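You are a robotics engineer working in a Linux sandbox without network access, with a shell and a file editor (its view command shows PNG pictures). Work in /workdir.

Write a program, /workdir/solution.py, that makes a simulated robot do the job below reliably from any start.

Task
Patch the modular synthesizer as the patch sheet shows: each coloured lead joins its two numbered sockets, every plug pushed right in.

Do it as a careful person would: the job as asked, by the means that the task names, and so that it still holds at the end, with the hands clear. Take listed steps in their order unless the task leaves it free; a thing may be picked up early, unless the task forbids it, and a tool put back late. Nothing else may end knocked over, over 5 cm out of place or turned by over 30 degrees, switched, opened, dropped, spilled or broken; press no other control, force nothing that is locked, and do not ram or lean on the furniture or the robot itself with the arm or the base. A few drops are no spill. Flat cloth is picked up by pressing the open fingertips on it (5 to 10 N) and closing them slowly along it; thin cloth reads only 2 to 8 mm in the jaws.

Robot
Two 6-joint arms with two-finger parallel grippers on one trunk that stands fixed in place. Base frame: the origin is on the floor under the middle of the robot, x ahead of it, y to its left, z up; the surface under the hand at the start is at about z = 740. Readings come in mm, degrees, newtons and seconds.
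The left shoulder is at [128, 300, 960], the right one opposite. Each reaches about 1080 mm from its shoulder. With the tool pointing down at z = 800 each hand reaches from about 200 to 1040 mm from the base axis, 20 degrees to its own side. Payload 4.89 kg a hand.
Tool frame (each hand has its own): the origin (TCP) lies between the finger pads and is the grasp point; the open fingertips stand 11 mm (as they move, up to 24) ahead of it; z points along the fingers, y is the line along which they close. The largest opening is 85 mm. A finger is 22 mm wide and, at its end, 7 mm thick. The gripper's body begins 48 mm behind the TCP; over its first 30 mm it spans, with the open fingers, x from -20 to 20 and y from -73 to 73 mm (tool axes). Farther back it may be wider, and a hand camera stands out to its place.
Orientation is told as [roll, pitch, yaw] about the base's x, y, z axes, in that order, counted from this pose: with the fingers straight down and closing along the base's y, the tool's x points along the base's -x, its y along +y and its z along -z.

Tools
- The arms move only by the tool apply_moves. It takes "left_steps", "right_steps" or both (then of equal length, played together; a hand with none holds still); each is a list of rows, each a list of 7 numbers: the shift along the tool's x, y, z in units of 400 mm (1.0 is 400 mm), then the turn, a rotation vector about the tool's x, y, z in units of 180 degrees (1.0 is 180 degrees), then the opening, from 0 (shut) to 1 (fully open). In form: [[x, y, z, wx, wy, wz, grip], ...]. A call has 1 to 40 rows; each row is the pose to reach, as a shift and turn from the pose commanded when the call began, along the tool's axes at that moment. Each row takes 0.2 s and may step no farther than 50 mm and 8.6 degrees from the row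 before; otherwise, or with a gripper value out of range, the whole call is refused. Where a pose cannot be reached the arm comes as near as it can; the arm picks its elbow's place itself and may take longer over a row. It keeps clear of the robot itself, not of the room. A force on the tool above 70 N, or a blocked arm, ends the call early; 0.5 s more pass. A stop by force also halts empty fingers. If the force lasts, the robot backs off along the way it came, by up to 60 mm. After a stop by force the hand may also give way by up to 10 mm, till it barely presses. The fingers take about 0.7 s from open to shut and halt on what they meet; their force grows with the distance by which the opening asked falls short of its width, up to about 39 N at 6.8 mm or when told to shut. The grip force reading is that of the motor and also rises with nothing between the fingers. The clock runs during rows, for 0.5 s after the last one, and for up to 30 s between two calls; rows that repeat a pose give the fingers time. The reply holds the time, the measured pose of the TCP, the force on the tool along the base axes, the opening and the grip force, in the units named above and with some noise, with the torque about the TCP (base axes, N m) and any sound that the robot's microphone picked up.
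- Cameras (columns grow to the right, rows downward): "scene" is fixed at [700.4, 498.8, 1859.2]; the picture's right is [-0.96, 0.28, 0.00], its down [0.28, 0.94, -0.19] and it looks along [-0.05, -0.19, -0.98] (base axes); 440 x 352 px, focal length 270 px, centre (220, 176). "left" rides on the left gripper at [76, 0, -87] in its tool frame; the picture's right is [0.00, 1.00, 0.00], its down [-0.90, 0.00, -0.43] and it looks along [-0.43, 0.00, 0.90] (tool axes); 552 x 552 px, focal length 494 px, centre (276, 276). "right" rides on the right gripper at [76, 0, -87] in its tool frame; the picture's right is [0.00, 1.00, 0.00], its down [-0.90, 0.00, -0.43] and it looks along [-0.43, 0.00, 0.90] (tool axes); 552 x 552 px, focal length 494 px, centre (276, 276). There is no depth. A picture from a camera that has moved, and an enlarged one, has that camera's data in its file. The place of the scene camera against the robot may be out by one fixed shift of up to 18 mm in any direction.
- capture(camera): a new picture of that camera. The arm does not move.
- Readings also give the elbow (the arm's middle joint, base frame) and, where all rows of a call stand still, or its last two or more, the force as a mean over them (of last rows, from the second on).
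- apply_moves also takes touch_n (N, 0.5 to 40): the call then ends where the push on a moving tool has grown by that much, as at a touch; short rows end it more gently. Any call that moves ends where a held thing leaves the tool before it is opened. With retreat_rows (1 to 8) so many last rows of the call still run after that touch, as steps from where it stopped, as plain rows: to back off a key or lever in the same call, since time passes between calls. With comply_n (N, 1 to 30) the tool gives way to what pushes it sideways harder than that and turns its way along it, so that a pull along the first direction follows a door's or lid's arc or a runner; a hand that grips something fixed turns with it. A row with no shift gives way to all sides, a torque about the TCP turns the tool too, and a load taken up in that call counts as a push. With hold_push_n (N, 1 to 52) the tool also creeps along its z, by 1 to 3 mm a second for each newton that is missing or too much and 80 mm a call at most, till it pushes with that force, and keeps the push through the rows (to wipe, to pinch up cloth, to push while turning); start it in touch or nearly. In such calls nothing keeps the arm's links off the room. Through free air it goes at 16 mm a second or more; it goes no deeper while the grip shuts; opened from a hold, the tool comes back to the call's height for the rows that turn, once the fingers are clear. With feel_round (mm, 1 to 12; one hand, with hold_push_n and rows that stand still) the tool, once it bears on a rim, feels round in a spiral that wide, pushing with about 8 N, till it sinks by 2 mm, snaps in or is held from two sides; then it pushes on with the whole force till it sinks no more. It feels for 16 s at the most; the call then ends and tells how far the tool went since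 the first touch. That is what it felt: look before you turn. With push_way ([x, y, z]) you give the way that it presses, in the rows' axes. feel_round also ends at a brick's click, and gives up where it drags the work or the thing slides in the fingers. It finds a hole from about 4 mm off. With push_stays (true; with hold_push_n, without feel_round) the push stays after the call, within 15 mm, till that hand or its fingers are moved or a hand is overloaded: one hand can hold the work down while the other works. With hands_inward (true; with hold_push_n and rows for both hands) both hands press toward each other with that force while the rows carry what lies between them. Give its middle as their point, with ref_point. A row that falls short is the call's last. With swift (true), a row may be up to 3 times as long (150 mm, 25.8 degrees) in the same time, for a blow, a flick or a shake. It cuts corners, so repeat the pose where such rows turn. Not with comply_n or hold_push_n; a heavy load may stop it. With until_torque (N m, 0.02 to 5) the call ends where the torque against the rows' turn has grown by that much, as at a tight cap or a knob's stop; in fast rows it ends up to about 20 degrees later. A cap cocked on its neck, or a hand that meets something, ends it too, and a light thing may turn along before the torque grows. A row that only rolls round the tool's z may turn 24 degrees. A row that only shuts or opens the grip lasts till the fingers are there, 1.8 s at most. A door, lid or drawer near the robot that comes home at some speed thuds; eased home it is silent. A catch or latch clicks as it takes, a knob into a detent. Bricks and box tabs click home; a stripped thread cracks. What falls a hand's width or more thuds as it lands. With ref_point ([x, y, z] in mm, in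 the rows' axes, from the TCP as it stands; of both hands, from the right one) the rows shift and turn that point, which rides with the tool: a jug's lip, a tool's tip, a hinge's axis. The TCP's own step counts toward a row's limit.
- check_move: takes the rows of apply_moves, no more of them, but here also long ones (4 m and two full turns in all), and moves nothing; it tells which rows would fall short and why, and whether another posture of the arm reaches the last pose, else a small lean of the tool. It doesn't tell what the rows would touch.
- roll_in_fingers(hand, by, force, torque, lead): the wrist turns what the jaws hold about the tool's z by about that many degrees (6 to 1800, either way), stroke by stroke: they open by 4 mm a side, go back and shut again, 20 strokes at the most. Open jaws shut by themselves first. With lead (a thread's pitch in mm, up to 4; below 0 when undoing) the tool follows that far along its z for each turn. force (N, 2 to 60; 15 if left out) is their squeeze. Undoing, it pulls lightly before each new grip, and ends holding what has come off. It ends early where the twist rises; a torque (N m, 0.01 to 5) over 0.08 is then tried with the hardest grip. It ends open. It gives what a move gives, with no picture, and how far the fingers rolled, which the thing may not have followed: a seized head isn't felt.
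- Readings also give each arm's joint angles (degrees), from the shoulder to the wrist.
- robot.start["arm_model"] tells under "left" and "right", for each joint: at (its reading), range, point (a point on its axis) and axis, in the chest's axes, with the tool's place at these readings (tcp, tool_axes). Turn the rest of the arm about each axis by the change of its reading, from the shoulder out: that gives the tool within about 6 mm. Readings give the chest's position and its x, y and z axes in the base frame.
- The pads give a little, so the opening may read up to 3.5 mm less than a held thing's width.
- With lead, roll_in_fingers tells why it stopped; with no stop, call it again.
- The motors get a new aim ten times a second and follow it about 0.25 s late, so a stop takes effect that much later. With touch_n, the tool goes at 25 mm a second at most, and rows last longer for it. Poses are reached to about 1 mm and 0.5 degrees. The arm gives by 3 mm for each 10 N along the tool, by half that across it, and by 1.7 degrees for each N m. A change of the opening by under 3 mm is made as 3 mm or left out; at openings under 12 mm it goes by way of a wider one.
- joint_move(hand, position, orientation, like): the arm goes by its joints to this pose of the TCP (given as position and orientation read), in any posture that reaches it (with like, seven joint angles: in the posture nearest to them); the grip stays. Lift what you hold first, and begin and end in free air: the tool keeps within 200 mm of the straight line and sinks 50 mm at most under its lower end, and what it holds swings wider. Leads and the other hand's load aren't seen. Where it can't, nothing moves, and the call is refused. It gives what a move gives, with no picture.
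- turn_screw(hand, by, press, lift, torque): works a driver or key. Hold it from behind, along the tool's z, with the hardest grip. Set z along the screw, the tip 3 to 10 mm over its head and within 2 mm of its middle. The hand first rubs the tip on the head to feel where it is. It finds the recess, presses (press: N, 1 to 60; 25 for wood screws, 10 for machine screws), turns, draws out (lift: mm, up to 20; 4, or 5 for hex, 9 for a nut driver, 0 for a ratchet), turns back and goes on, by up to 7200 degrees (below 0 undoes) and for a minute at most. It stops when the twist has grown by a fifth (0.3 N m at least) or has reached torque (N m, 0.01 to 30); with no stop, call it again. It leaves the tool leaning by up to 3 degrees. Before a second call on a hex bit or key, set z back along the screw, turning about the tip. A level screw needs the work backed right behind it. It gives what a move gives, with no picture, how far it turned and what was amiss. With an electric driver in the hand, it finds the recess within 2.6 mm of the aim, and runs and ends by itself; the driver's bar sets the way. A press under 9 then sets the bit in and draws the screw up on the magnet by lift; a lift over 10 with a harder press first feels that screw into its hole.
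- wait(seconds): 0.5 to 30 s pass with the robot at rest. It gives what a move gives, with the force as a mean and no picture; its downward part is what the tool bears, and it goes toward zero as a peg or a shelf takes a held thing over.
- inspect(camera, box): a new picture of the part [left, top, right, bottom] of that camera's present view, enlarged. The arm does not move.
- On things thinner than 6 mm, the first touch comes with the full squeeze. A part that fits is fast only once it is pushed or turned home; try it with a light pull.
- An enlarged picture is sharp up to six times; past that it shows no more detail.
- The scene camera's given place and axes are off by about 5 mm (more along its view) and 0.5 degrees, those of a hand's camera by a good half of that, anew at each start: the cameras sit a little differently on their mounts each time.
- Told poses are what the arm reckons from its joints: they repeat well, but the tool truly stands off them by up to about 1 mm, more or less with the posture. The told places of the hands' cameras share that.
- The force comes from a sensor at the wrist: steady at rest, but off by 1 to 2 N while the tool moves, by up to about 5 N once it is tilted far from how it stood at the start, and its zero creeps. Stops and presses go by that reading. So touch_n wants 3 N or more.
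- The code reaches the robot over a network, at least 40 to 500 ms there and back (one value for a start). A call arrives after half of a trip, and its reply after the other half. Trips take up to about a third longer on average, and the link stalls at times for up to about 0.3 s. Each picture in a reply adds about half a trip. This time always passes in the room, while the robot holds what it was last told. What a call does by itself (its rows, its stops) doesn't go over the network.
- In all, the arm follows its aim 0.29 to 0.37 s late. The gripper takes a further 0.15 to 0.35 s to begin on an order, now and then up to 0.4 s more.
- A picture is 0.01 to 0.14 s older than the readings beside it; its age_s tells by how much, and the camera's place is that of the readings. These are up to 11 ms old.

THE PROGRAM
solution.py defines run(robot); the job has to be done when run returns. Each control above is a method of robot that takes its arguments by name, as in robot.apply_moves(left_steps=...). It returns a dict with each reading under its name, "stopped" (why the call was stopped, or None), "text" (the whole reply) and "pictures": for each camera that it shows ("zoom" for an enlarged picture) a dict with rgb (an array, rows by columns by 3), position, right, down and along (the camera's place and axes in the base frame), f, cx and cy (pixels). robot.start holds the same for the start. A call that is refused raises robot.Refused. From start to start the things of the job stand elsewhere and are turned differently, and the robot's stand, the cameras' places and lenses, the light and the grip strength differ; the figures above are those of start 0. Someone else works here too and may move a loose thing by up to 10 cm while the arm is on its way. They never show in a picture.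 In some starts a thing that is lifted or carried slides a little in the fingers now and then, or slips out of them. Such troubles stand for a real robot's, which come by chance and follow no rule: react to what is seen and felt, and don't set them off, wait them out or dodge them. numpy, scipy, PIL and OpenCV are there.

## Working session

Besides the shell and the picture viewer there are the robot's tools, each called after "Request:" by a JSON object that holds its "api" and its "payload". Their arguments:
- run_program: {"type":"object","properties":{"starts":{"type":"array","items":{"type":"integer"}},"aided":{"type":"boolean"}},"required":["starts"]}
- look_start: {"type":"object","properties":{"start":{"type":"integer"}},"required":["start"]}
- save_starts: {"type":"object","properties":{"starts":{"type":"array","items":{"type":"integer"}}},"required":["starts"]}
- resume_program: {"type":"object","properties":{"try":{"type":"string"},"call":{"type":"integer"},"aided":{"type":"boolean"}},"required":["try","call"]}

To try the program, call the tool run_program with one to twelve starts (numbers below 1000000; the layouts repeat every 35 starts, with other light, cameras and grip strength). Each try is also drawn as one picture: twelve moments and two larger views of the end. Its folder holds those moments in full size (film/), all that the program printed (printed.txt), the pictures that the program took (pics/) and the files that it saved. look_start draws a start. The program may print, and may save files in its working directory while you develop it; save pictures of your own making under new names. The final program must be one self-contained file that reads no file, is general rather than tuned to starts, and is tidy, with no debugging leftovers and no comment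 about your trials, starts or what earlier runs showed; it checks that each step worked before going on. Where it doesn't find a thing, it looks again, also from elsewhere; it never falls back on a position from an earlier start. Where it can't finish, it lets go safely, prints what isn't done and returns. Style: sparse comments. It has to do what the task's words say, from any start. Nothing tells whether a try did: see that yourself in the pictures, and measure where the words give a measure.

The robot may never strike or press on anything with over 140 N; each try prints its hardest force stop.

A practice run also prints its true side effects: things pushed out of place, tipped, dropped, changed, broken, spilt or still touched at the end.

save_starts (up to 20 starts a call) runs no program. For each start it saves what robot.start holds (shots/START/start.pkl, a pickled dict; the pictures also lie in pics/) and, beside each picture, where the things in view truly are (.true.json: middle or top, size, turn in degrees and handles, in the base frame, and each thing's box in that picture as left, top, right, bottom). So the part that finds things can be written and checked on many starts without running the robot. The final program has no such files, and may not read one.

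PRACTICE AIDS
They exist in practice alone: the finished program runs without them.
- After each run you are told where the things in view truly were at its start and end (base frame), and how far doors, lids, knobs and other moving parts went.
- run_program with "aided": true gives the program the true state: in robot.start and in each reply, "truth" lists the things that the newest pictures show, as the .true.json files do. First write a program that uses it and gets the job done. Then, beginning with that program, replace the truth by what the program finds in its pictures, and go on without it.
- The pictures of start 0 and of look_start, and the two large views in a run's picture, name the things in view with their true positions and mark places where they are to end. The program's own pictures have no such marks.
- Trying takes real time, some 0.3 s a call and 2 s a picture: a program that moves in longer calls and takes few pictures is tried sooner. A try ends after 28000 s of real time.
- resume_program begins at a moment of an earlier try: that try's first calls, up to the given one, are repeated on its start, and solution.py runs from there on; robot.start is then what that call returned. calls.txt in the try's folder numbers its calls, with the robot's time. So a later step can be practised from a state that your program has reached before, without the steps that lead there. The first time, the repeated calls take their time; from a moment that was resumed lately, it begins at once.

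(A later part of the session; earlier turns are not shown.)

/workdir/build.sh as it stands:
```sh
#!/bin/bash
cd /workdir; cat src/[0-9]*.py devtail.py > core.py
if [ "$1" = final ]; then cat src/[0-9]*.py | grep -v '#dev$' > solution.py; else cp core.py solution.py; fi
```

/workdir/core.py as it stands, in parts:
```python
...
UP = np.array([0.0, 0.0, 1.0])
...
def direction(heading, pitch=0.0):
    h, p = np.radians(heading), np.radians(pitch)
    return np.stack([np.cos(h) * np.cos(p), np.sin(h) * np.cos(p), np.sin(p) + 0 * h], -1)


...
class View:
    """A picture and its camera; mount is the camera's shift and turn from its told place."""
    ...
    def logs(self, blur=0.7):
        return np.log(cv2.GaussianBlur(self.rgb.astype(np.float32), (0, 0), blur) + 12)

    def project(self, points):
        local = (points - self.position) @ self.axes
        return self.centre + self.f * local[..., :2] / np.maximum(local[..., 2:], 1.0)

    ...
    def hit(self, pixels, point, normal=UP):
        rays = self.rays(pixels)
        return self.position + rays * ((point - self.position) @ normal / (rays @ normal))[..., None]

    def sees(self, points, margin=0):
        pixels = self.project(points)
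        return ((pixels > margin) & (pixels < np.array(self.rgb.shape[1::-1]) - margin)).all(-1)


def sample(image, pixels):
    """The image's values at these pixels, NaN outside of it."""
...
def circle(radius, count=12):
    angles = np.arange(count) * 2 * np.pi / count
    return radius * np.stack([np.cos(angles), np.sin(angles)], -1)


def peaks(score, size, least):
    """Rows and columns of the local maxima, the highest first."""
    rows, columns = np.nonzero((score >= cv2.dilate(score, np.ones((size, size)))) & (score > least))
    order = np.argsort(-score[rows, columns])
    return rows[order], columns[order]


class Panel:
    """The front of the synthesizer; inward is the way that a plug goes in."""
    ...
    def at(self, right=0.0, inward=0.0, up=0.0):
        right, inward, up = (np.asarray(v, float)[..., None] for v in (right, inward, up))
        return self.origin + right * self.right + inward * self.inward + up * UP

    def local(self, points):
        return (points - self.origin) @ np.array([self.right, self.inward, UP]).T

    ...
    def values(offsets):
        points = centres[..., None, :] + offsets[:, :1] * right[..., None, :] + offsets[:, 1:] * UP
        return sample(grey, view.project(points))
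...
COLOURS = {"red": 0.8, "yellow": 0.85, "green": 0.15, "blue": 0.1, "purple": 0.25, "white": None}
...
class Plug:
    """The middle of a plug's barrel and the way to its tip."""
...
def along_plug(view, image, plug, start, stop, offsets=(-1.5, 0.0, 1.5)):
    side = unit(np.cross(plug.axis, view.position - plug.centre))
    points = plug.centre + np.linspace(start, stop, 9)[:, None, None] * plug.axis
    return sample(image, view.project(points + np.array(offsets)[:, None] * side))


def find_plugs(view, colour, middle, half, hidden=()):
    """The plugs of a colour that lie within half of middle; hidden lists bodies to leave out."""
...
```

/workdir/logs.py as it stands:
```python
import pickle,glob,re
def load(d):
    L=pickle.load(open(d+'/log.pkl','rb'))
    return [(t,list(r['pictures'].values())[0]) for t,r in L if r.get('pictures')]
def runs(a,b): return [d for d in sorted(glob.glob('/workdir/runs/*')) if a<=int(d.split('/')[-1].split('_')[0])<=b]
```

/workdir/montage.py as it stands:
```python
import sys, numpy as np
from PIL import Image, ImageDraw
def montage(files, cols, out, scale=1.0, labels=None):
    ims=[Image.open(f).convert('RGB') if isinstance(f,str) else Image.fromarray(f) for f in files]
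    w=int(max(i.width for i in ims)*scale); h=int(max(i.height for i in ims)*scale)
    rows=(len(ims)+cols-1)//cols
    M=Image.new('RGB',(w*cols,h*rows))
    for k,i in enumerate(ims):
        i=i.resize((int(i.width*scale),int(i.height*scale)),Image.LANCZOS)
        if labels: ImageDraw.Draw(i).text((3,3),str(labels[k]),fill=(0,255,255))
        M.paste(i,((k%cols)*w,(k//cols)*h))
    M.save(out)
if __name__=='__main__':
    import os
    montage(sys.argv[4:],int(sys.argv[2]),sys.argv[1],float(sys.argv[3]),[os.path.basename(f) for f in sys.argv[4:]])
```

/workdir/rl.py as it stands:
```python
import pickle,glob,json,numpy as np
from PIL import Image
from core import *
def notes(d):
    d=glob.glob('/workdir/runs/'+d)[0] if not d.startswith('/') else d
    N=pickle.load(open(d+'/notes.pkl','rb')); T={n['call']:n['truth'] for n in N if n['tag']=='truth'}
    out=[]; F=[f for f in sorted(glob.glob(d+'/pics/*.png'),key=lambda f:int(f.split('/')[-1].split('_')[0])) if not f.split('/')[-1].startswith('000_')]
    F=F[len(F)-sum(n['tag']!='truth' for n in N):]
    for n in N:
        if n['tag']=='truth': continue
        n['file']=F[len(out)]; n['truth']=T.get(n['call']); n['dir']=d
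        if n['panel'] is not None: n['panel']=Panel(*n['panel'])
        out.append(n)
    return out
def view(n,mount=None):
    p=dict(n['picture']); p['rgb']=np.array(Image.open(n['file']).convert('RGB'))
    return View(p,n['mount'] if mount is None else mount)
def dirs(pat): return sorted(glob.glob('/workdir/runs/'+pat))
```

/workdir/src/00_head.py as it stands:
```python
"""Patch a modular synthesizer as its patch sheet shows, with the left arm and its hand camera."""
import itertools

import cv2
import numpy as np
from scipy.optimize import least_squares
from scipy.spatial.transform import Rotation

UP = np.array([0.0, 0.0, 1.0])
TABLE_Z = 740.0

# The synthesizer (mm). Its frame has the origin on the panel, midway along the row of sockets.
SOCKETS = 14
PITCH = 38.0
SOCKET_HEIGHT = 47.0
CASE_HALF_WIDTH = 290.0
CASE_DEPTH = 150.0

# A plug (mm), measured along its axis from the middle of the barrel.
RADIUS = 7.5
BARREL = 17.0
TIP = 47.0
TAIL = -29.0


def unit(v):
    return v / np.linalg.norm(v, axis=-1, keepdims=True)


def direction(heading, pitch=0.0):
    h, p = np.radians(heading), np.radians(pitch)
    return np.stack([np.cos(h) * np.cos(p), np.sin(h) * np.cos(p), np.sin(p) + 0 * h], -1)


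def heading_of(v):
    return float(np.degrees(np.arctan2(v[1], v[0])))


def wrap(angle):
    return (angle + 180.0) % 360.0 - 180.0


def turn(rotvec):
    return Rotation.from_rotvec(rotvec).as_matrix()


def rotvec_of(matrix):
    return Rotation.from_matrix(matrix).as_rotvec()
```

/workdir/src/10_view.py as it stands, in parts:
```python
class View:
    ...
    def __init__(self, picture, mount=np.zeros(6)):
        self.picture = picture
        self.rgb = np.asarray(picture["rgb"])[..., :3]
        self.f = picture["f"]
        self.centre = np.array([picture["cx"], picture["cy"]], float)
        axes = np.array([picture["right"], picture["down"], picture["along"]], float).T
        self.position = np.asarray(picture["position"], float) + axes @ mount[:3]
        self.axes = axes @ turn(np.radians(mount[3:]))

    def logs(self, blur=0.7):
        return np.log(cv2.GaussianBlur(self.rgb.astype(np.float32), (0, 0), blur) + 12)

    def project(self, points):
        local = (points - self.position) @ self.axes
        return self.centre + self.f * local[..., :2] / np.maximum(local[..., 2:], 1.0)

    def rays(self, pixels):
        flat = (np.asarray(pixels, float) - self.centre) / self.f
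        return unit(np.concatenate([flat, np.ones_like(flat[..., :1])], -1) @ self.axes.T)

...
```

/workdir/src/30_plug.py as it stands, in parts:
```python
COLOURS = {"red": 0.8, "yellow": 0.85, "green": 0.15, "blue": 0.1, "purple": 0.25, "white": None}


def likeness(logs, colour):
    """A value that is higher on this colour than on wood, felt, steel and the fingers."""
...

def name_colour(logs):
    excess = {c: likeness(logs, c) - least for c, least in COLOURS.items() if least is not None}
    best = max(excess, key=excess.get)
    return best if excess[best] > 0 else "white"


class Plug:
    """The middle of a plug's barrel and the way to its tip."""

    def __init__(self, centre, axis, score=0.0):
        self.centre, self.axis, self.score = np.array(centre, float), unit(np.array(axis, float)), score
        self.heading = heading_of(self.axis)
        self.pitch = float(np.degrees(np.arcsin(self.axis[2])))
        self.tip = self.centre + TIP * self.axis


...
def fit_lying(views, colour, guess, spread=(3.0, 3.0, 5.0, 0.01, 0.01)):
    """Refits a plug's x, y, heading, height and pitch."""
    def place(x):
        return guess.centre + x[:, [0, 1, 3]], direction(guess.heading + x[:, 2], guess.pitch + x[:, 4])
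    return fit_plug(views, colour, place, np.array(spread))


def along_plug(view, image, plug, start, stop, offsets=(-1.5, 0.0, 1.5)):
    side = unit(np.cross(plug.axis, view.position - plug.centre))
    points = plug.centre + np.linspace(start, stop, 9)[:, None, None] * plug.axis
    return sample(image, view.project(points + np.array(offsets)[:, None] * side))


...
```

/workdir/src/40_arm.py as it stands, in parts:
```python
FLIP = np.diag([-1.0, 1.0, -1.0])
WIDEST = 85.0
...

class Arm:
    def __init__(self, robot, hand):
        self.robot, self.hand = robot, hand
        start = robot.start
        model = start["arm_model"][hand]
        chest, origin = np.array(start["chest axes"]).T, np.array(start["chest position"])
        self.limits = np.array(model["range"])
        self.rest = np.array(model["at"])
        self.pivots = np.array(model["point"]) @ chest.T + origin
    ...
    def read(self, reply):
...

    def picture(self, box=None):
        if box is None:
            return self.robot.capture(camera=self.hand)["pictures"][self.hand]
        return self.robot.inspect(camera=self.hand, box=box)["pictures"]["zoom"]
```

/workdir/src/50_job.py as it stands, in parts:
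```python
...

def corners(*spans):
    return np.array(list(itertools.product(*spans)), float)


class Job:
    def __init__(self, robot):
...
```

View /workdir/view/a.png

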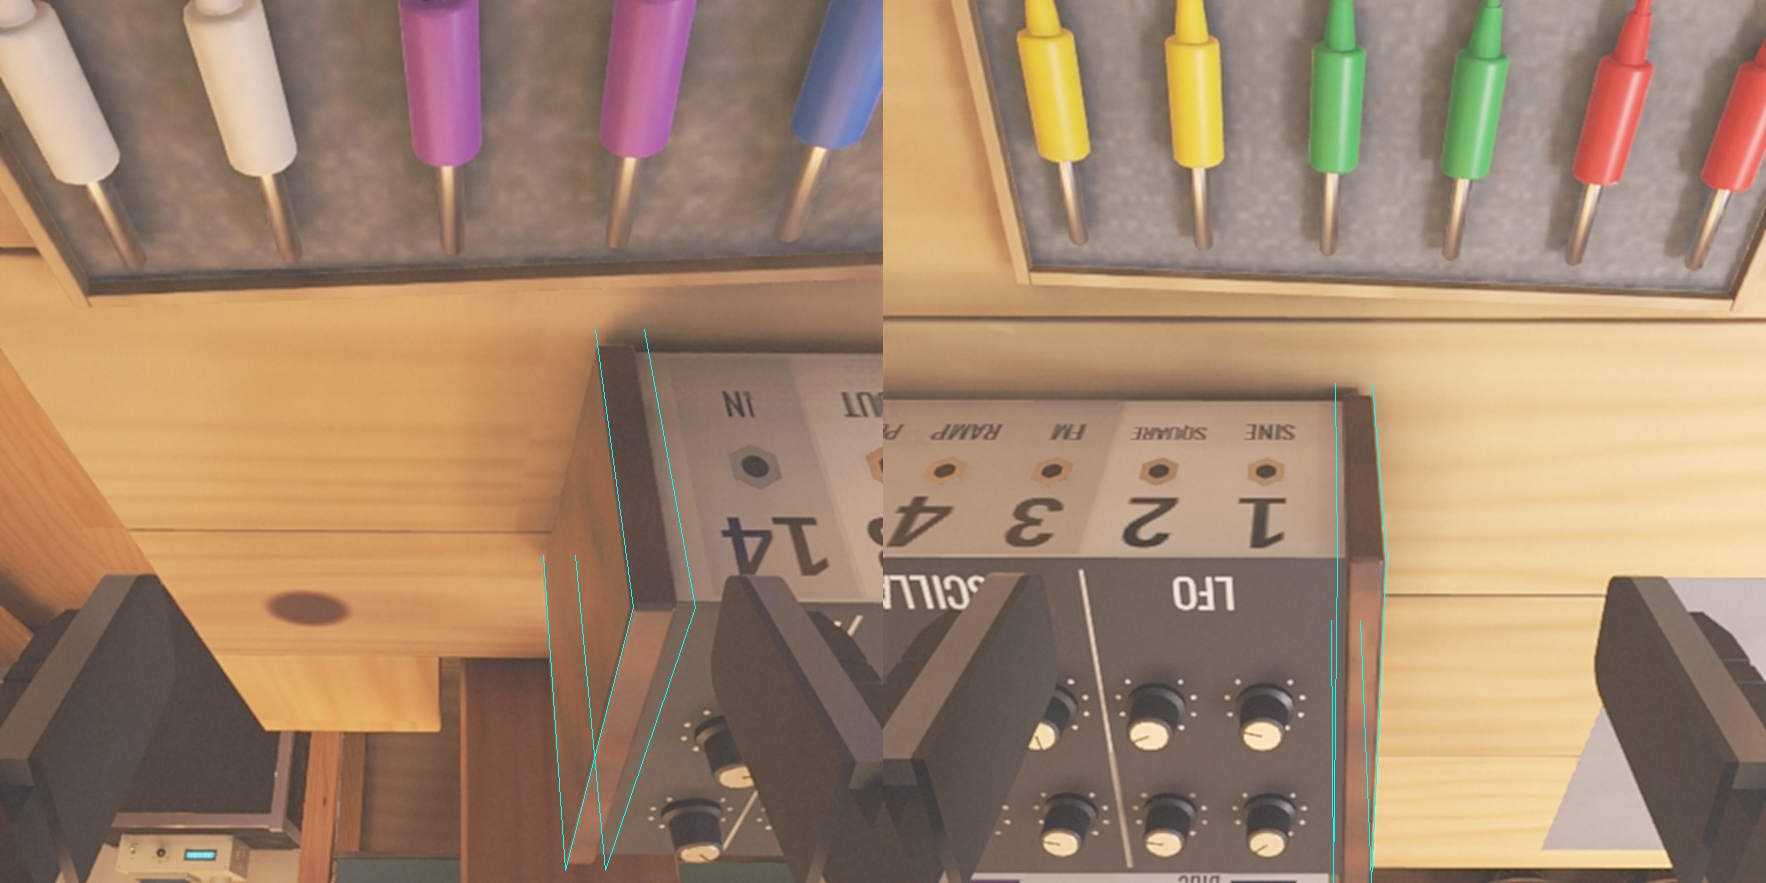

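```bash
cd /workdir && python3 - <<'EOF'
from rl import *
from montage import montage
import time
ims=[]
for d in dirs('009*'):
    for n in [n for n in notes(d) if n['tag']=='sheet'][:1]:
        v=view(n); logs=v.logs(); grey=logs.mean(2)
        grid = np.stack(np.meshgrid(*(np.arange(n) + 0.5 for n in grey.shape[::-1])), -1)
        rings=[]
        for radius in v.f * np.array([0.006, 0.0072, 0.0085, 0.0095, 0.0105, 0.0118, 0.0133, 0.015]):
            edges = [sample(grey, grid + (radius + 0.0045 * v.f) * way) - sample(grey, grid + radius * way) for way in circle(1.0, 16)]
            rings.append(np.sort(np.nan_to_num(edges), 0)[3])
        S=np.max(rings,0); r,c=peaks(S,int(0.025*v.f)|1,0.04)
        im=cv2.resize(v.rgb[230:350,110:510],None,fx=4,fy=4,interpolation=cv2.INTER_CUBIC)
        for k,(a,b) in enumerate(zip(r[:120],c[:120])): cv2.circle(im,(int((b-110+.5)*4),int((a-230+.5)*4)),3,(0,255,255),-1)
        print(len(r)); ims.append(im)
montage(ims,1,'view/a.png',0.8)
import logs as LG
cal=pickle.load(open('cal8.pkl','rb'))
rows={c:[] for c in COLOURS}
for d in LG.runs(8,8):
    P=LG.load(d); m,o,h=cal[d]; s=int(d.split('start')[1])
    T=[x for x in json.load(open(f'shots/{s}/pics/000_scene.true.json'))['things'] if 'plug' in x['name']]
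    for t,p in P:
        v=View(p,m); L=v.logs()
        for x in T:
            ax=direction(x['yaw']+90); pl=Plug(np.array(x['centre'])-9*ax,ax)
            if v.sees(pl.centre,30) and v.project(pl.centre)[1]<340:
                b=np.nanmedian(along_plug(v,L,pl,-12,12,(-4,-2,0,2,4)).reshape(-1,3),0); rows[x['name'].split()[0]].append([b[0]-b[1],b[1]-b[2],b.mean()])
for c,r in rows.items():
    r=np.array(r)
    if len(r): print(c,len(r),np.round(np.percentile(r,[0,5,50,95,100],axis=0).T,2).tolist())
for d in dirs('009*'):
    N=notes(d); n=[n for n in N if n['tag']=='over'][1]; v=view(n); L=v.logs()
    pls=find_plugs(v,'green',v.hit(v.centre,753.5*UP),300)
    g=max(pls,key=lambda p:n['panel'].local(p.centre)[0]); y=Plug(g.centre+41*np.cross(g.axis,UP),g.axis)
    b=np.nanmedian(along_plug(v,L,y,-12,12,(-4,-2,0,2,4)).reshape(-1,3),0); w=sample(L,v.project(n['panel'].at(-100,-250,-47)+circle(20)@np.eye(3)[:2])).mean(0)
    print('yellow',np.round([b[0]-b[1],b[1]-b[2],b.mean()],2).tolist(),'wood',np.round([w[0]-w[1],w[1]-w[2],w.mean()],2).tolist())
EOF
```

```text
447
407
421
392
red 17 [[0.75, 0.98, 1.13, 1.23, 1.26], [0.08, 0.08, 0.19, 0.25, 0.26], [4.28, 4.37, 4.52, 4.69, 4.8]]
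yellow 8 [[0.22, 0.22, 0.24, 0.29, 0.31], [1.23, 1.23, 1.27, 1.29, 1.29], [4.7, 4.71, 4.78, 4.87, 4.87]]
green 51 [[-0.8, -0.73, -0.57, -0.42, -0.39], [0.52, 0.56, 0.74, 0.77, 0.78], [4.2, 4.24, 4.58, 4.84, 4.89]]
blue 88 [[-0.41, -0.34, -0.14, -0.01, 0.04], [-0.69, -0.66, -0.53, -0.4, -0.33], [4.2, 4.36, 4.54, 4.76, 4.85]]
purple 58 [[0.69, 0.74, 0.79, 0.88, 0.9], [-0.83, -0.8, -0.62, -0.39, -0.29], [4.33, 4.45, 4.62, 4.81, 4.94]]
white 37 [[0.09, 0.11, 0.17, 0.22, 0.24], [0.08, 0.1, 0.16, 0.33, 0.36], [4.9, 4.96, 5.12, 5.25, 5.27]]
yellow [0.05999999865889549, 0.5899999737739563, 5.210000038146973] wood [nan, nan, nan]
yellow [0.1899999976158142, 1.3200000524520874, 4.809999942779541] wood [nan, nan, nan]
yellow [0.27000001072883606, 1.2400000095367432, 4.699999809265137] wood [nan, nan, nan]
yellow [0.23000000417232513, 1.1799999475479126, 4.840000152587891] wood [nan, nan, nan]
```

View /workdir/view/a.png

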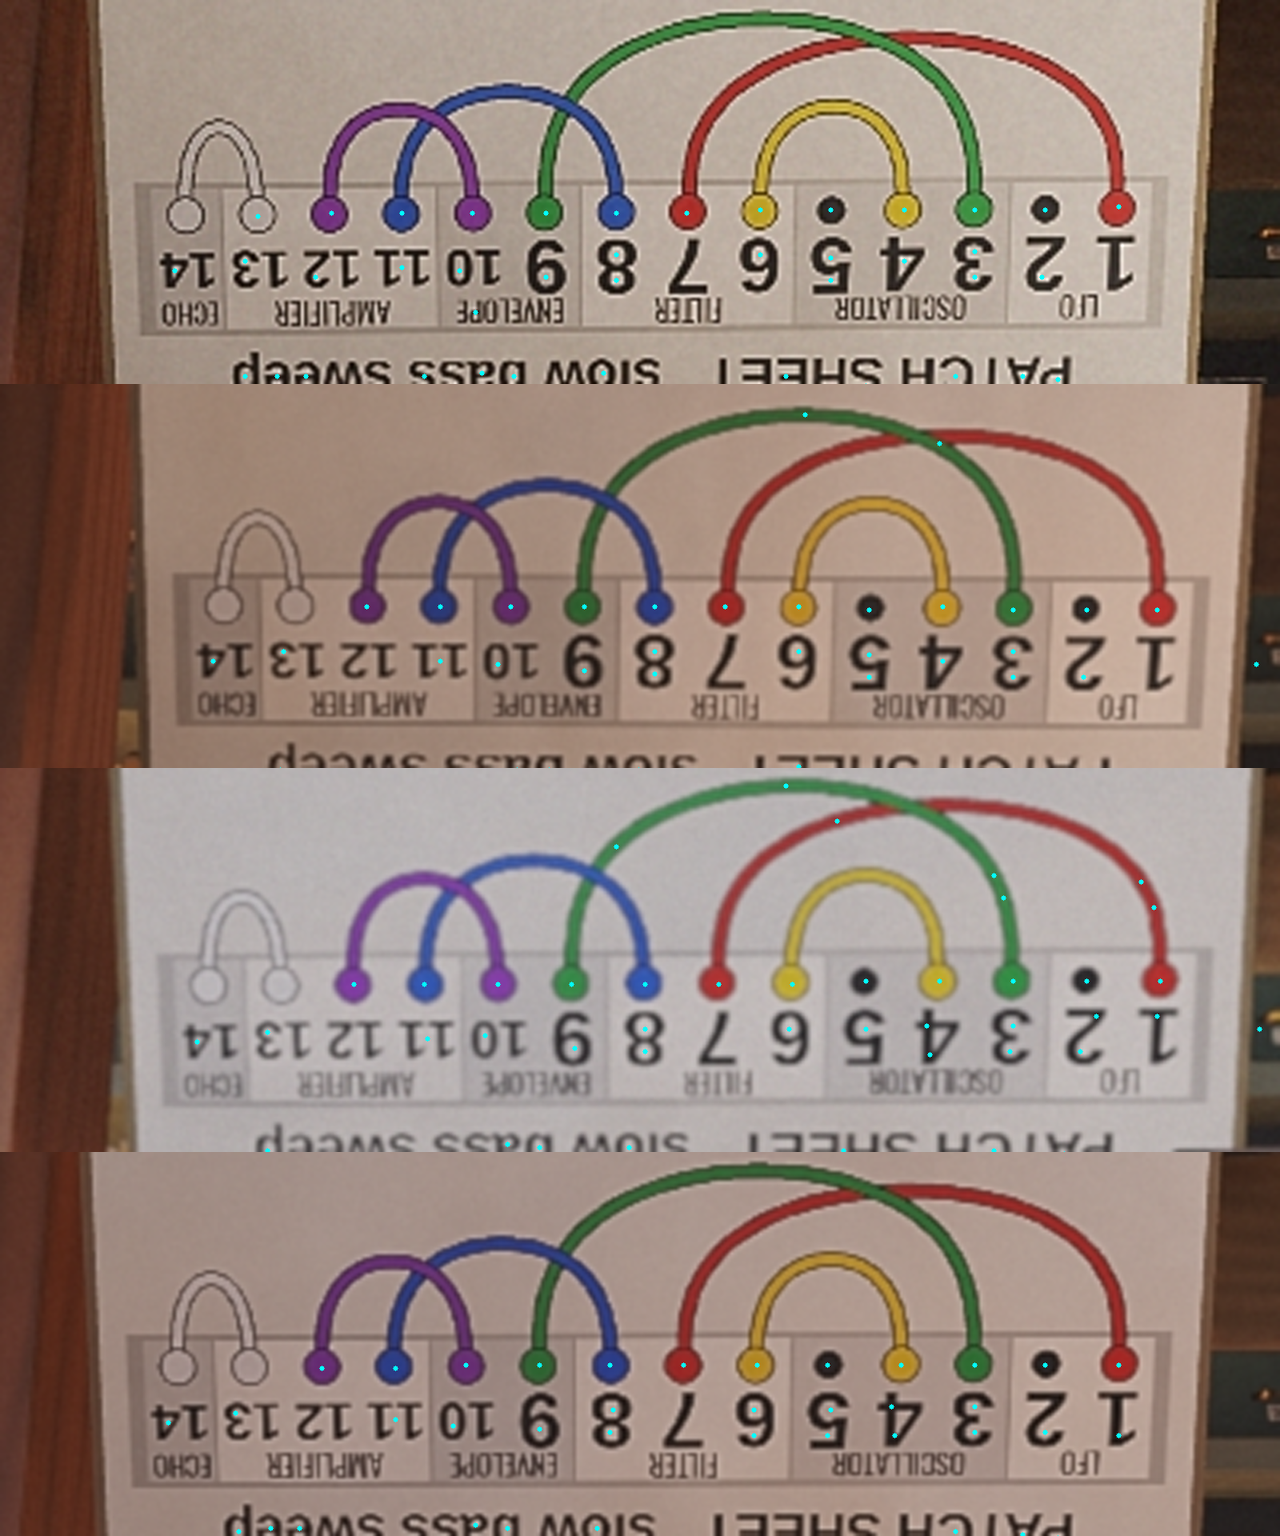

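```bash
cd /workdir && python3 - <<'EOF'
s=open('src/10_view.py').read()
s=s.replace('''        self.axes = axes @ turn(np.radians(mount[3:]))

    def logs(self, blur=0.7):
        return np.log(cv2.GaussianBlur(self.rgb.astype(np.float32), (0, 0), blur) + 12)
''','''        self.axes = axes @ turn(np.radians(mount[3:]))
        self.logs = np.log(cv2.GaussianBlur(self.rgb.astype(np.float32), (0, 0), 0.7) + 12)
        self.hand = picture.get("hand", [])

    def without(self, image, bodies=()):
        """A copy of the image with NaN on the hand and on these convex bodies."""
        image = image.copy()
        for points in (*self.hand, *bodies):
            pixels = self.project(points).clip(-9e3, 9e3).astype(np.int32)
            cv2.fillConvexPoly(image, cv2.convexHull(pixels), (np.nan,) * 4)
        return image
''')
open('src/10_view.py','w').write(s)
s=open('src/00_head.py').read()
s=s.replace('''def turn(rotvec):''','''def corners(*spans):
    return np.array(list(itertools.product(*spans)), float)


def turn(rotvec):''')
open('src/00_head.py','w').write(s)
s=open('src/50_job.py').read()
s=s.replace('''def corners(*spans):
    return np.array(list(itertools.product(*spans)), float)


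''','')
open('src/50_job.py','w').write(s)
s=open('src/40_arm.py').read()
s=s.replace('''class Arm:''','''def hand_bodies(gap):
    """Convex bodies round the fingers, their links and the palm, in the tool frame."""
    half, end = gap / 2, 24.5 - 12.5 * (gap / WIDEST) ** 2
    bodies = [corners((-22, 22), (-75, 75), (-46, -70))]
    for side in ([1, 1, 1], [1, -1, 1]):
        bodies.append(corners((-12, 12), (half - 0.5, half + 9), (end - 40, end)) * side)
        bodies.append(np.r_[corners((-12, 12), (half + 3, half + 15), (end - 14, end - 32)),
                            corners((-20, 20), (half + 8, half + 24), (end - 42,)),
                            corners((-20, 20), (8, 68), (-50,))] * side)
    return bodies


class Arm:''')
s=s[:s.index('    def picture(self')]+'''    def picture(self):
        picture = self.robot.capture(camera=self.hand)["pictures"][self.hand]
        return dict(picture, hand=[self.position + body @ self.axes.T for body in hand_bodies(self.gap)])


'''
open('src/40_arm.py','w').write(s)
import re,glob
for f in glob.glob('src/*.py'):
    s=open(f).read(); open(f,'w').write(s.replace('.logs()','.logs'))
s=open('rl.py').read()
s=s.replace("    return View(p,","""    if 'hand' not in p:
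        g={'far':22,'near':22,'after':22,'held1':15,'held2':15,'entry':15,'pushed':15,'miss':15}.get(n['tag'],22 if n['seated'] else 85)
        p['hand']=[n['position']+b@n['axes'].T for b in hand_bodies(g)]
    return View(p,""")
s+='''
def old8():
    import logs as LG
    cal=pickle.load(open('/workdir/cal8.pkl','rb'))
    for d in LG.runs(8,8):
        L=pickle.load(open(d+'/log.pkl','rb')); m,o,h=cal[d]; V=[]
        for t,r in L:
            if r.get('pictures'):
                p=dict(r['pictures']['left']); p['hand']=[pos+b@R.T for b in hand_bodies(gap)]; V.append((t,View(p,m)))
            elif 'left_position' in r:
                pos=np.array(r['left_position']); R=Rotation.from_euler('xyz',r['left_orientation'],degrees=True).as_matrix()@FLIP; gap=r['left_finger_gap']
        yield int(d.split('start')[1]),Panel(o,h),V
'''
open('rl.py','w').write(s)
EOF
cat > src/25_sheet.py <<'EOF'
def dot_row(view):
    """The start and the step (pixels) of the longest level row of evenly spaced dots."""
    grey = view.without(view.logs.min(2))
    grid = np.stack(np.meshgrid(*(np.arange(n) + 0.5 for n in grey.shape[::-1])), -1)
    discs = []
    for radius in view.f * np.array([0.005, 0.0065, 0.008]):
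        inside = np.max([sample(grey, grid + 0.8 * radius * way) for way in circle(1.0, 8)] + [grey], 0)
        around = np.sort([sample(grey, grid + 2 * radius * way) for way in circle(1.0, 12)], 0)
        discs.append(np.nan_to_num(around[2] - inside))
    dots = grid[peaks(np.max(discs, 0), int(0.025 * view.f) | 1, 0.3)][:100]
    right = np.cross(view.axes[:, 2], UP) @ view.axes[:, :2]
    best, row = 7, None
    for a, b in itertools.permutations(dots, 2):
        if unit(b - a) @ unit(right) < 0.97:
            continue
        for count in range(7, SOCKETS):
            step = (b - a) / count
            if 0.03 * view.f < np.linalg.norm(step) < 0.08 * view.f:
                places = (dots - a) @ np.array([step, [-step[1], step[0]]]).T / (step @ step)
                near = (np.abs(places - np.round(places) * [1, 0]) < [0.15, 0.08]).all(1)
                near &= (places[:, 0] > -0.5) & (places[:, 0] < count + 0.5)
                if near.sum() > best:
                    best, row = near.sum(), np.polyfit(np.round(places[near, 0]), dots[near], 1)[::-1]
    return row


def read_sheet(view):
    """The two socket numbers of each colour, from the sheet's row of numbered dots; None if not plain."""
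    row = dot_row(view)
    if row is None:
        return None
    start, step = row
    axes = np.array([step, [step[1], -step[0]]])
    dots = start + np.arange(-7, SOCKETS + 7)[:, None] * step
    logs = view.without(view.logs)
    paper = np.percentile(sample(logs, dots[:, None] + circle(0.4, 16) @ axes), 70, axis=1)
    print_area = corners(np.linspace(-0.3, 0.3, 13), np.linspace(0.55, 1.0, 10)) @ axes
    digits = (sample(logs, dots[:, None] + print_area) - paper[:, None]).mean(2)
    level = np.median(paper[7:14], 0)
    numbered = ((np.percentile(digits, 10, axis=1) < -0.3) & (np.percentile(digits, 90, axis=1) > -0.25)
                & (np.abs(paper - level).max(1) < 0.45))
    firsts = [k for k in range(8) if numbered[k:k + SOCKETS].all()]
    if len(firsts) != 1:
        return None
    inks = np.median(sample(logs, dots[:, None] + circle(0.07, 8) @ axes), 1) - paper
    patches = {}
    for number, ink in enumerate(inks[firsts[0]:firsts[0] + SOCKETS], 1):
        colour = name_colour(ink)
        if colour != "white" or ink.mean() > -0.4:
            patches.setdefault(colour, []).append(number)
    return patches if all(len(numbers) == 2 for numbers in patches.values()) else None


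EOF
python3 - <<'EOF'
s=open('/workdir/src/30_plug.py').read()
s=s.replace('''COLOURS = {"red": 0.8, "yellow": 0.85, "green": 0.15, "blue": 0.1, "purple": 0.25, "white": None}
''','''HUES = {"red": 0, "yellow": 85, "green": 145, "blue": 240, "purple": 310}
LAMP_CAST = np.array([0.15, 0.0, -0.15])
''')
a=s.index('def name_colour'); b=s.index('class Plug')
s=s[:a]+'''def name_colour(logs):
    chroma = -np.diff(logs)
    if np.linalg.norm(chroma) < 0.35:
        return "white"
    return min(HUES, key=lambda colour: abs(wrap(heading_of(chroma) - HUES[colour])))


'''+s[b:]
open('/workdir/src/30_plug.py','w').write(s)
EOF
./build.sh; python3 - <<'EOF'
from rl import *
from montage import montage
import time
for d in dirs('009*'):
    for n in [n for n in notes(d) if n['tag']=='sheet']:
        t=time.time(); print(read_sheet(view(n)),round(time.time()-t,1))
N=notes('009_start5'); ims=[]
for t in ('cal','far','held2'):
    v=view([n for n in N if n['tag']==t][0]); im=(255*(v.rgb/255.)**0.5); m=np.isnan(v.without(v.logs)[...,0]); im[m,1]+=40; ims.append(im.clip(0,255).astype(np.uint8))
montage(ims,3,'view/a.png',1)
EOF
```

```text
None 0.3
None 0.3
None 0.3
None 0.3
None 0.3
None 0.3
None 0.2
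None 0.2
None 0.3
None 0.3
None 0.3
```

View /workdir/view/a.png

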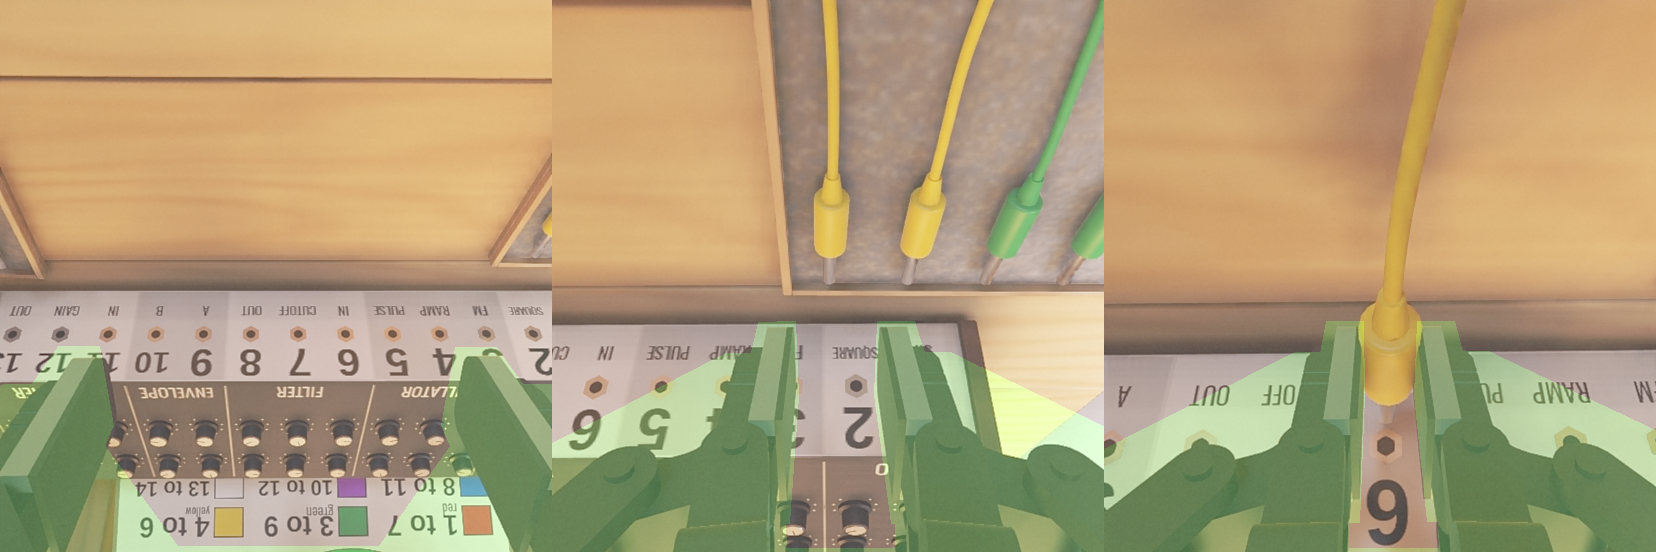

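```bash
cd /workdir && python3 - <<'EOF'
s=open('src/40_arm.py').read()
a=s.index('    bodies = [corners((-22'); b=s.index('    return bodies')
s=s[:a]+'''    bodies = [corners((-22, 22), (-75, 75), (-50, -70))]
    for side in ([1, 1, 1], [1, -1, 1]):
        knuckle = corners((-14, 14), (half + 6, half + 24), (end - 38, end - 52))
        bodies += [corners((-12, 12), (half - 1.5, half + 9), (end - 40, end)) * side,
                   np.r_[corners((-12, 12), (half + 3, half + 14), (end - 16,)), knuckle] * side,
                   np.r_[corners((-14, 14), (half + 10, 60), (-48,)), knuckle] * side]
'''+s[b:]
open('src/40_arm.py','w').write(s)
EOF
./build.sh; python3 - <<'EOF'
from rl import *
from montage import montage
n=[n for n in notes('009_start5') if n['tag']=='sheet'][0]; v=view(n)
print(dot_row(v))
N=notes('009_start5'); ims=[]
for t in ('cal','far','held2'):
    v=view([n for n in N if n['tag']==t][0]); im=(255*(v.rgb/255.)**0.5); m=np.isnan(v.without(v.logs)[...,0]); im[m,1]+=40; ims.append(im.clip(0,255).astype(np.uint8))
montage(ims,3,'view/a.png',0.7)
EOF
```

```text
[[459.4 296.2]
 [-22.6   0.1]]
```

View /workdir/view/a.png

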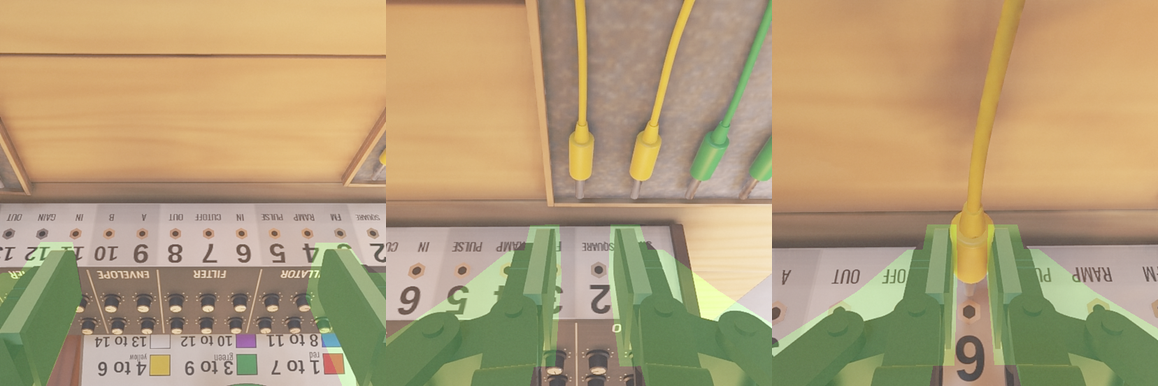

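```bash
cd /workdir && python3 - <<'EOF'
from rl import *
np.set_printoptions(precision=2)
for d in dirs('009*'):
    n=[n for n in notes(d) if n['tag']=='sheet'][0]; view_=view(n)
    start,step=dot_row(view_)
    axes = np.array([step, [step[1], -step[0]]])
    dots = start + np.arange(-2, SOCKETS + 2)[:, None] * step
    logs = view_.without(view_.logs)
    paper = np.percentile(sample(logs, dots[:, None] + circle(0.4, 16) @ axes), 70, axis=1)
    print_area = corners(np.linspace(-0.3, 0.3, 13), np.linspace(0.55, 1.0, 10)) @ axes
    digits = (sample(logs, dots[:, None] + print_area) - paper[:, None]).mean(2)
    print(np.percentile(digits, 10, axis=1)); print(np.percentile(digits, 90, axis=1)); print(paper.mean(1))
    inks = np.median(sample(logs, dots[:, None] + circle(0.07, 8) @ axes), 1) - paper
    print([(name_colour(i)[0],round(float(np.linalg.norm(np.diff(i))),2),round(heading_of(-np.diff(i))),round(float(i.mean()),1)) for i in inks[2:16]])
EOF
```

```text
[-0.33 -1.37 -0.83 -0.98 -0.93 -1.06 -1.08 -1.08 -1.01 -1.16 -1.09 -0.85 -0.85 -0.86 -0.99 -0.9  -0.77 -0.24]
[ 0.21  0.04  0.    0.01  0.    0.    0.01 -0.02  0.   -0.01 -0.01 -0.02 -0.01 -0.01 -0.02 -0.01  0.09 -0.  ]
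[4.05 5.26 5.31 5.29 5.23 5.21 5.19 5.25 5.23 5.22 5.13 5.11 5.17 5.16 5.14 5.03 4.97 4.11]
[('r', 0.98, 3, -0.7), ('w', 0.02, -10, -1.1), ('g', 1.03, 142, -0.7), ('y', 1.15, 87, -0.4), ('w', 0.05, -55, -1.1), ('y', 1.2, 86, -0.5), ('r', 1.09, 0, -0.8), ('b', 0.83, -124, -0.7), ('g', 1.1, 143, -0.7), ('p', 1.11, -54, -0.4), ('b', 0.85, -121, -0.7), ('p', 1.11, -54, -0.5), ('w', 0.02, -120, 0.0), ('w', 0.04, -120, 0.1)]
[-0.24 -1.1  -0.85 -0.78 -0.76 -0.92 -0.86 -0.9  -0.81 -0.87 -0.94 -0.58 -0.68 -0.67 -0.61 -0.65 -0.92 -0.06]
[ 0.34  0.09  0.01  0.01  0.   -0.    0.01 -0.01  0.01 -0.   -0.03 -0.03 -0.01 -0.02 -0.03 -0.01  0.05  0.04]
[4.07 5.14 5.25 5.22 5.11 5.1  5.09 5.16 5.14 5.11 4.97 4.95 5.06 5.05 5.02 4.87 4.87 4.21]
[('r', 1.03, -2, -0.8), ('w', 0.04, -84, -1.2), ('g', 0.95, 145, -0.7), ('y', 1.05, 83, -0.4), ('w', 0.04, -94, -1.1), ('y', 1.04, 82, -0.4), ('r', 1.03, -1, -0.8), ('b', 0.85, -117, -0.7), ('g', 0.92, 145, -0.7), ('p', 0.98, -58, -0.5), ('b', 0.84, -118, -0.7), ('p', 0.98, -58, -0.6), ('w', 0.04, -116, 0.0), ('w', 0.04, -117, 0.1)]
[-0.29 -0.86 -0.74 -0.64 -0.62 -0.85 -0.74 -0.73 -0.65 -0.69 -0.75 -0.5  -0.53 -0.47 -0.45 -0.5  -1.04 -0.04]
[ 0.32  0.07 -0.    0.01 -0.   -0.    0.   -0.01 -0.   -0.01 -0.03 -0.06 -0.02 -0.01 -0.02 -0.01  0.07  0.03]
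[4.45 5.21 5.31 5.3  5.24 5.23 5.23 5.3  5.29 5.28 5.22 5.23 5.28 5.28 5.28 5.2  5.18 4.05]
[('r', 1.11, 1, -0.8), ('w', 0.04, -76, -1.2), ('g', 1.09, 145, -0.7), ('y', 1.15, 86, -0.4), ('w', 0.04, -78, -1.1), ('y', 1.13, 86, -0.4), ('r', 1.05, 0, -0.8), ('b', 0.8, -127, -0.6), ('g', 1.0, 145, -0.7), ('p', 1.06, -54, -0.4), ('b', 0.79, -126, -0.6), ('p', 1.07, -54, -0.5), ('w', 0.01, -127, 0.0), ('w', 0.01, -144, 0.1)]
[-0.34 -0.88 -1.11 -0.95 -0.94 -0.98 -0.99 -0.99 -0.86 -1.08 -0.9  -0.69 -0.77 -0.67 -0.66 -0.7  -0.9  -0.24]
[ 0.17  0.12 -0.    0.    0.   -0.01 -0.01 -0.02  0.   -0.02  0.   -0.   -0.01 -0.01  0.   -0.    0.05 -0.01]
[4.23 5.03 5.19 5.18 5.08 5.08 5.07 5.16 5.14 5.13 5.02 5.01 5.11 5.11 5.08 4.96 4.97 4.27]
[('r', 1.12, -1, -0.9), ('w', 0.05, -85, -1.3), ('g', 1.03, 145, -0.7), ('y', 1.14, 84, -0.4), ('w', 0.05, -101, -1.1), ('y', 1.1, 83, -0.5), ('r', 1.05, -1, -0.8), ('b', 0.86, -117, -0.7), ('g', 0.95, 145, -0.7), ('p', 1.0, -56, -0.5), ('b', 0.85, -117, -0.7), ('p', 1.06, -56, -0.6), ('w', 0.03, -121, -0.0), ('w', 0.03, -130, 0.1)]
```

```bash
cd /workdir && python3 - <<'EOF'
s=open('src/25_sheet.py').read()
a=s.index('    paper = np.percentile'); b=s.index('    firsts =')
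s=s[:a]+'''    around = sample(logs, dots[:, None] + circle(0.4, 16) @ axes)
    paper = np.percentile(around, 70, axis=1)
    print_area = corners(np.linspace(-0.3, 0.3, 13), np.linspace(0.55, 1.0, 10)) @ axes
    digits = (sample(logs, dots[:, None] + print_area) - paper[:, None]).mean(2)
    on_paper = np.percentile(around.mean(2), 30, axis=1) > np.median(paper[7:14]) - 0.5
    numbered = on_paper & (np.percentile(digits, 10, axis=1) < -0.25)
'''+s[b:]
open('src/25_sheet.py','w').write(s)

s=open('src/30_plug.py').read()
a=s.index('def along_plug')
s=s[:a]+'''def across_plug(view, image, plug, distances, offsets):
    """The image's values at these distances along the plug (rows) and offsets beside it (columns)."""
    side = unit(np.cross(plug.axis, view.position - plug.centre))
    points = plug.centre + np.multiply.outer(distances, plug.axis)[:, None] + np.multiply.outer(offsets, side)
    return sample(image, view.project(points))


def colour_of(view, plug):
    barrel = across_plug(view, view.logs, plug, np.linspace(-12, 12, 9), np.linspace(-4, 4, 5))
    return name_colour(np.median(barrel.reshape(-1, 3), 0) - LAMP_CAST)


def lead_signs(view, image, plug):
    """How plainly a tail cone and a cable show behind the plug, each from 0 to 1."""
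    cone = across_plug(view, image, plug, [-21, -23, -25, -27], [-8, 8, -2, 0, 2])
    cable = across_plug(view, image, plug, [-52, -56, -60, -64], np.arange(-18, 19))
    ridge = np.nan_to_num(cable[:, 5:-5] - np.maximum(cable[:, :-10], cable[:, 10:])).max(1)
    steps = np.nan_to_num(cone[:, 2:].min(1) - cone[:, :2].max(1)), ridge
    return np.array([np.tanh(np.median(step) / 0.3).clip(0, 1) for step in steps])


def find_plugs(view, colour, middle, half, hidden=()):
    """The plugs of a colour that lie within half of middle, the plainest first."""
    image = view.without(likeness(view.logs, colour), hidden)
    steps = np.arange(-half, half + 1.0)
    ground = middle + np.stack(np.broadcast_arrays(steps[None, :], steps[:, None], 0.0), -1)
    plan = sample(image, view.project(ground))
    unseen = np.isnan(plan)
    plan[unseen] = 9.0
    plan -= cv2.morphologyEx(plan, cv2.MORPH_OPEN, cv2.getStructuringElement(cv2.MORPH_ELLIPSE, (31, 31)))
    plan[unseen] = 0.0
    plan = cv2.erode(cv2.medianBlur(plan, 5), cv2.getStructuringElement(cv2.MORPH_ELLIPSE, (9, 9)))
    headings = np.arange(0, 180, 7.5)
    bars = []
    for heading in headings:
        bar = np.zeros((31, 31), np.float32)
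        reach = 13 * direction(heading)[:2]
        cv2.line(bar, *(tuple(np.round(15 + s * reach).astype(int)) for s in (-1, 1)), 1.0, 3)
        bars.append(cv2.filter2D(plan, -1, bar / bar.sum()))
    found = []
    for row, column in list(zip(*peaks(np.max(bars, 0), 21, 0.1)))[:10]:
        heading = headings[np.argmax([bar[row, column] for bar in bars])]
        plug = fit_lying([view], colour, Plug(ground[row, column], direction(heading)), (3, 3, 8, 0.01, 0.01))
        if plug.score < 0.25 or not view.sees(plug.centre, 15) or colour_of(view, plug) != colour:
            continue
        plug = max((plug, Plug(plug.centre, -plug.axis)), key=lambda p: lead_signs(view, image, p).sum())
        plug = fit_lying([view], colour, plug, (1.5, 1.5, 3, 0.01, 0.01))
        plug.parts = plug.score, *lead_signs(view, image, plug), *lead_signs(view, image, Plug(plug.centre, -plug.axis))  #dev
        plug.score *= 0.5 + 0.25 * lead_signs(view, image, plug).sum()
        if plug.score > 0.25 and all(np.linalg.norm(plug.centre - other.centre) > 12 for other in found):
            found.append(plug)
    return sorted(found, key=lambda plug: -plug.score)


'''
open('src/30_plug.py','w').write(s)
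EOF
./build.sh; cat > t_plug.py <<'EOF'
from rl import *; import sys,time
def box(panel): return [panel.at(*corners((-290,290),(-3,380),(-47,40)).T)]
part=int(sys.argv[1]); T_,F_=[],[]
for k,(s,panel,V) in enumerate(old8()):
    if k%2!=part: continue
    T=[x for x in json.load(open(f'shots/{s}/pics/000_scene.true.json'))['things'] if 'plug' in x['name']]
    g=[x for x in T if 'green' in x['name']]
    if len(g)==2 and not any('yellow' in x['name'] for x in T):
        a,b=sorted([np.array(x['centre']) for x in g],key=lambda c:panel.local(c)[0])
        T+=[dict(name='yellow plug',centre=b+(b-a)*j,yaw=g[0]['yaw']) for j in (1,2)]
    for i in (0,1,5,6,11,12):
        v=V[i][1]; mid=v.hit(v.centre-[0,100],UP*753.5)
        for c in ('white','yellow','red'):
            for p in find_plugs(v,c,mid,300,box(panel)):
                cen=p.centre+9*p.axis
                e=min([(np.linalg.norm(cen[:2]-x['centre'][:2]),wrap(p.heading-x['yaw']-90)) for x in T if c in x['name']] or [(999,0)])
                (T_ if e[0]<25 else F_).append((c,s,i,e[0],e[1],p.score,*p.parts,*panel.local(p.centre)[:2]))
pickle.dump((T_,F_),open(f'/tmp/pl{part}.pkl','wb'))
EOF
(python3 t_plug.py 0 & python3 t_plug.py 1; wait); cat > t_plug2.py <<'EOF'
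import pickle,numpy as np
T,F=[sum((pickle.load(open(f'/tmp/pl{p}.pkl','rb'))[k] for p in (0,1)),[]) for k in (0,1)]
f=lambda r:' '.join(f'{x:.2f}' if isinstance(x,(float,np.floating)) and abs(x)<3 else f'{x:.0f}' if not isinstance(x,str) else x for x in r)
for c in ('white','yellow','red'):
    t=[r for r in T if r[0]==c]; print(c,len(t),np.percentile([r[5] for r in t],[0,5,25,50]).round(2),'flips',sum(abs(r[4])>90 for r in t))
    for r in [r for r in t if abs(r[4])>90][:4]: print('  flip',f(r))
    for r in sorted(t,key=lambda r:r[5])[:3]: print('  low',f(r))
    for r in sorted([r for r in F if r[0]==c],key=lambda r:-r[5])[:5]: print('  false',f(r))
EOF
python3 t_plug2.py; python3 - <<'EOF'
from rl import *
for d in dirs('009*'):
    print([read_sheet(view(n))=={'red': [1, 7], 'green': [3, 9], 'yellow': [4, 6], 'blue': [8, 11], 'purple': [10, 12], 'white': [13, 14]} for n in notes(d) if n['tag']=='sheet'])
EOF
```

```text
white 28 [0.37 0.43 0.88 0.9 ] flips 5
  flip white 13 6 18 178 0.39 0.68 0.05 0.25 0.00 0.00 414 -100
  flip white 13 6 18 180 0.37 0.69 0.02 0.12 0.00 0.00 374 -100
  flip white 22 1 18 -179 0.50 0.86 0.00 0.33 0.00 0.00 394 -92
  flip white 3 6 19 -180 0.69 0.90 0.87 0.22 0.99 0.00 364 -105
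  low white 13 6 18 180 0.37 0.69 0.02 0.12 0.00 0.00 374 -100
  low white 13 6 18 178 0.39 0.68 0.05 0.25 0.00 0.00 414 -100
  low white 22 1 18 -179 0.50 0.86 0.00 0.33 0.00 0.00 394 -92
  false white 16 0 749 71 0.95 0.95 1.00 0.99 1.00 0.11 -284 -445
  false white 3 0 754 76 0.94 0.94 1.00 1.00 0.82 0.12 -296 -447
  false white 1 0 769 74 0.73 0.74 1.00 0.99 0.00 0.04 -298 -442
  false white 18 0 722 -99 0.69 0.69 1.00 1.00 0.02 0.07 -309 -378
  false white 3 0 737 -110 0.68 0.68 1.00 0.97 0.00 0.27 -321 -387
yellow 80 [0.36 0.44 0.72 0.8 ] flips 6
  flip yellow 1 11 17 -178 0.42 0.82 0.00 0.06 0.00 0.00 -230 -115
  flip yellow 24 11 18 -177 0.38 0.76 0.00 0.03 0.00 0.00 -195 -100
  flip yellow 7 11 18 180 0.41 0.79 0.00 0.06 0.00 0.00 -200 -93
  flip yellow 18 11 16 -178 0.36 0.72 0.00 0.03 0.00 0.00 -247 -101
  low yellow 18 11 16 -178 0.36 0.72 0.00 0.03 0.00 0.00 -247 -101
  low yellow 24 11 18 -177 0.38 0.76 0.00 0.03 0.00 0.00 -195 -100
  low yellow 7 11 18 180 0.41 0.79 0.00 0.06 0.00 0.00 -200 -93
  false yellow 20 0 293 -94 0.25 0.31 0.56 0.66 0.05 0.15 -186 -375
red 22 [0.27 0.61 0.71 0.75] flips 0
  low red 1 1 5 69 0.27 0.54 0.00 0.04 0.00 0.00 -339 -107
  low red 18 0 2.60 -4 0.60 0.66 0.80 0.88 0.26 0.29 -369 -101
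  low red 18 12 0.49 0.39 0.67 0.92 0.93 0.00 0.00 0.04 -370 -99
  false red 20 12 999 0 0.97 0.97 1.00 1.00 0.21 0.07 -371 -100
  false red 20 12 999 0 0.48 0.86 0.11 0.12 0.00 0.01 -412 -102
  false red 9 0 28 174 0.47 0.58 0.77 0.48 0.24 0.98 -415 -122
  false red 7 6 865 173 0.44 0.61 0.00 0.92 0.00 0.12 483 100
  false red 7 6 891 5 0.43 0.62 0.31 0.47 0.00 0.00 482 181
[True, True]
[True, True, True]
[True, True, True]
[True, True, True]
```

```bash
cd /workdir && python3 - <<'EOF'
from rl import *
from montage import montage
ims=[]
want={16:(0,(-284,-445)),3:(6,(364,-105)),22:(1,(394,-92)),13:(6,(374,-100)),18:(0,(-309,-378)),1:(0,(-298,-442))}
for s,panel,V in old8():
    if s in want:
        i,c=want[s]; v=V[i][1]; px=v.project(panel.at(*c,-33)); im=v.rgb.copy(); cv2.circle(im,tuple(px.astype(int)),35,(0,255,255)); ims.append(im)
montage(ims,3,'view/a.png',0.9)
EOF
```

```text
(no output)
```

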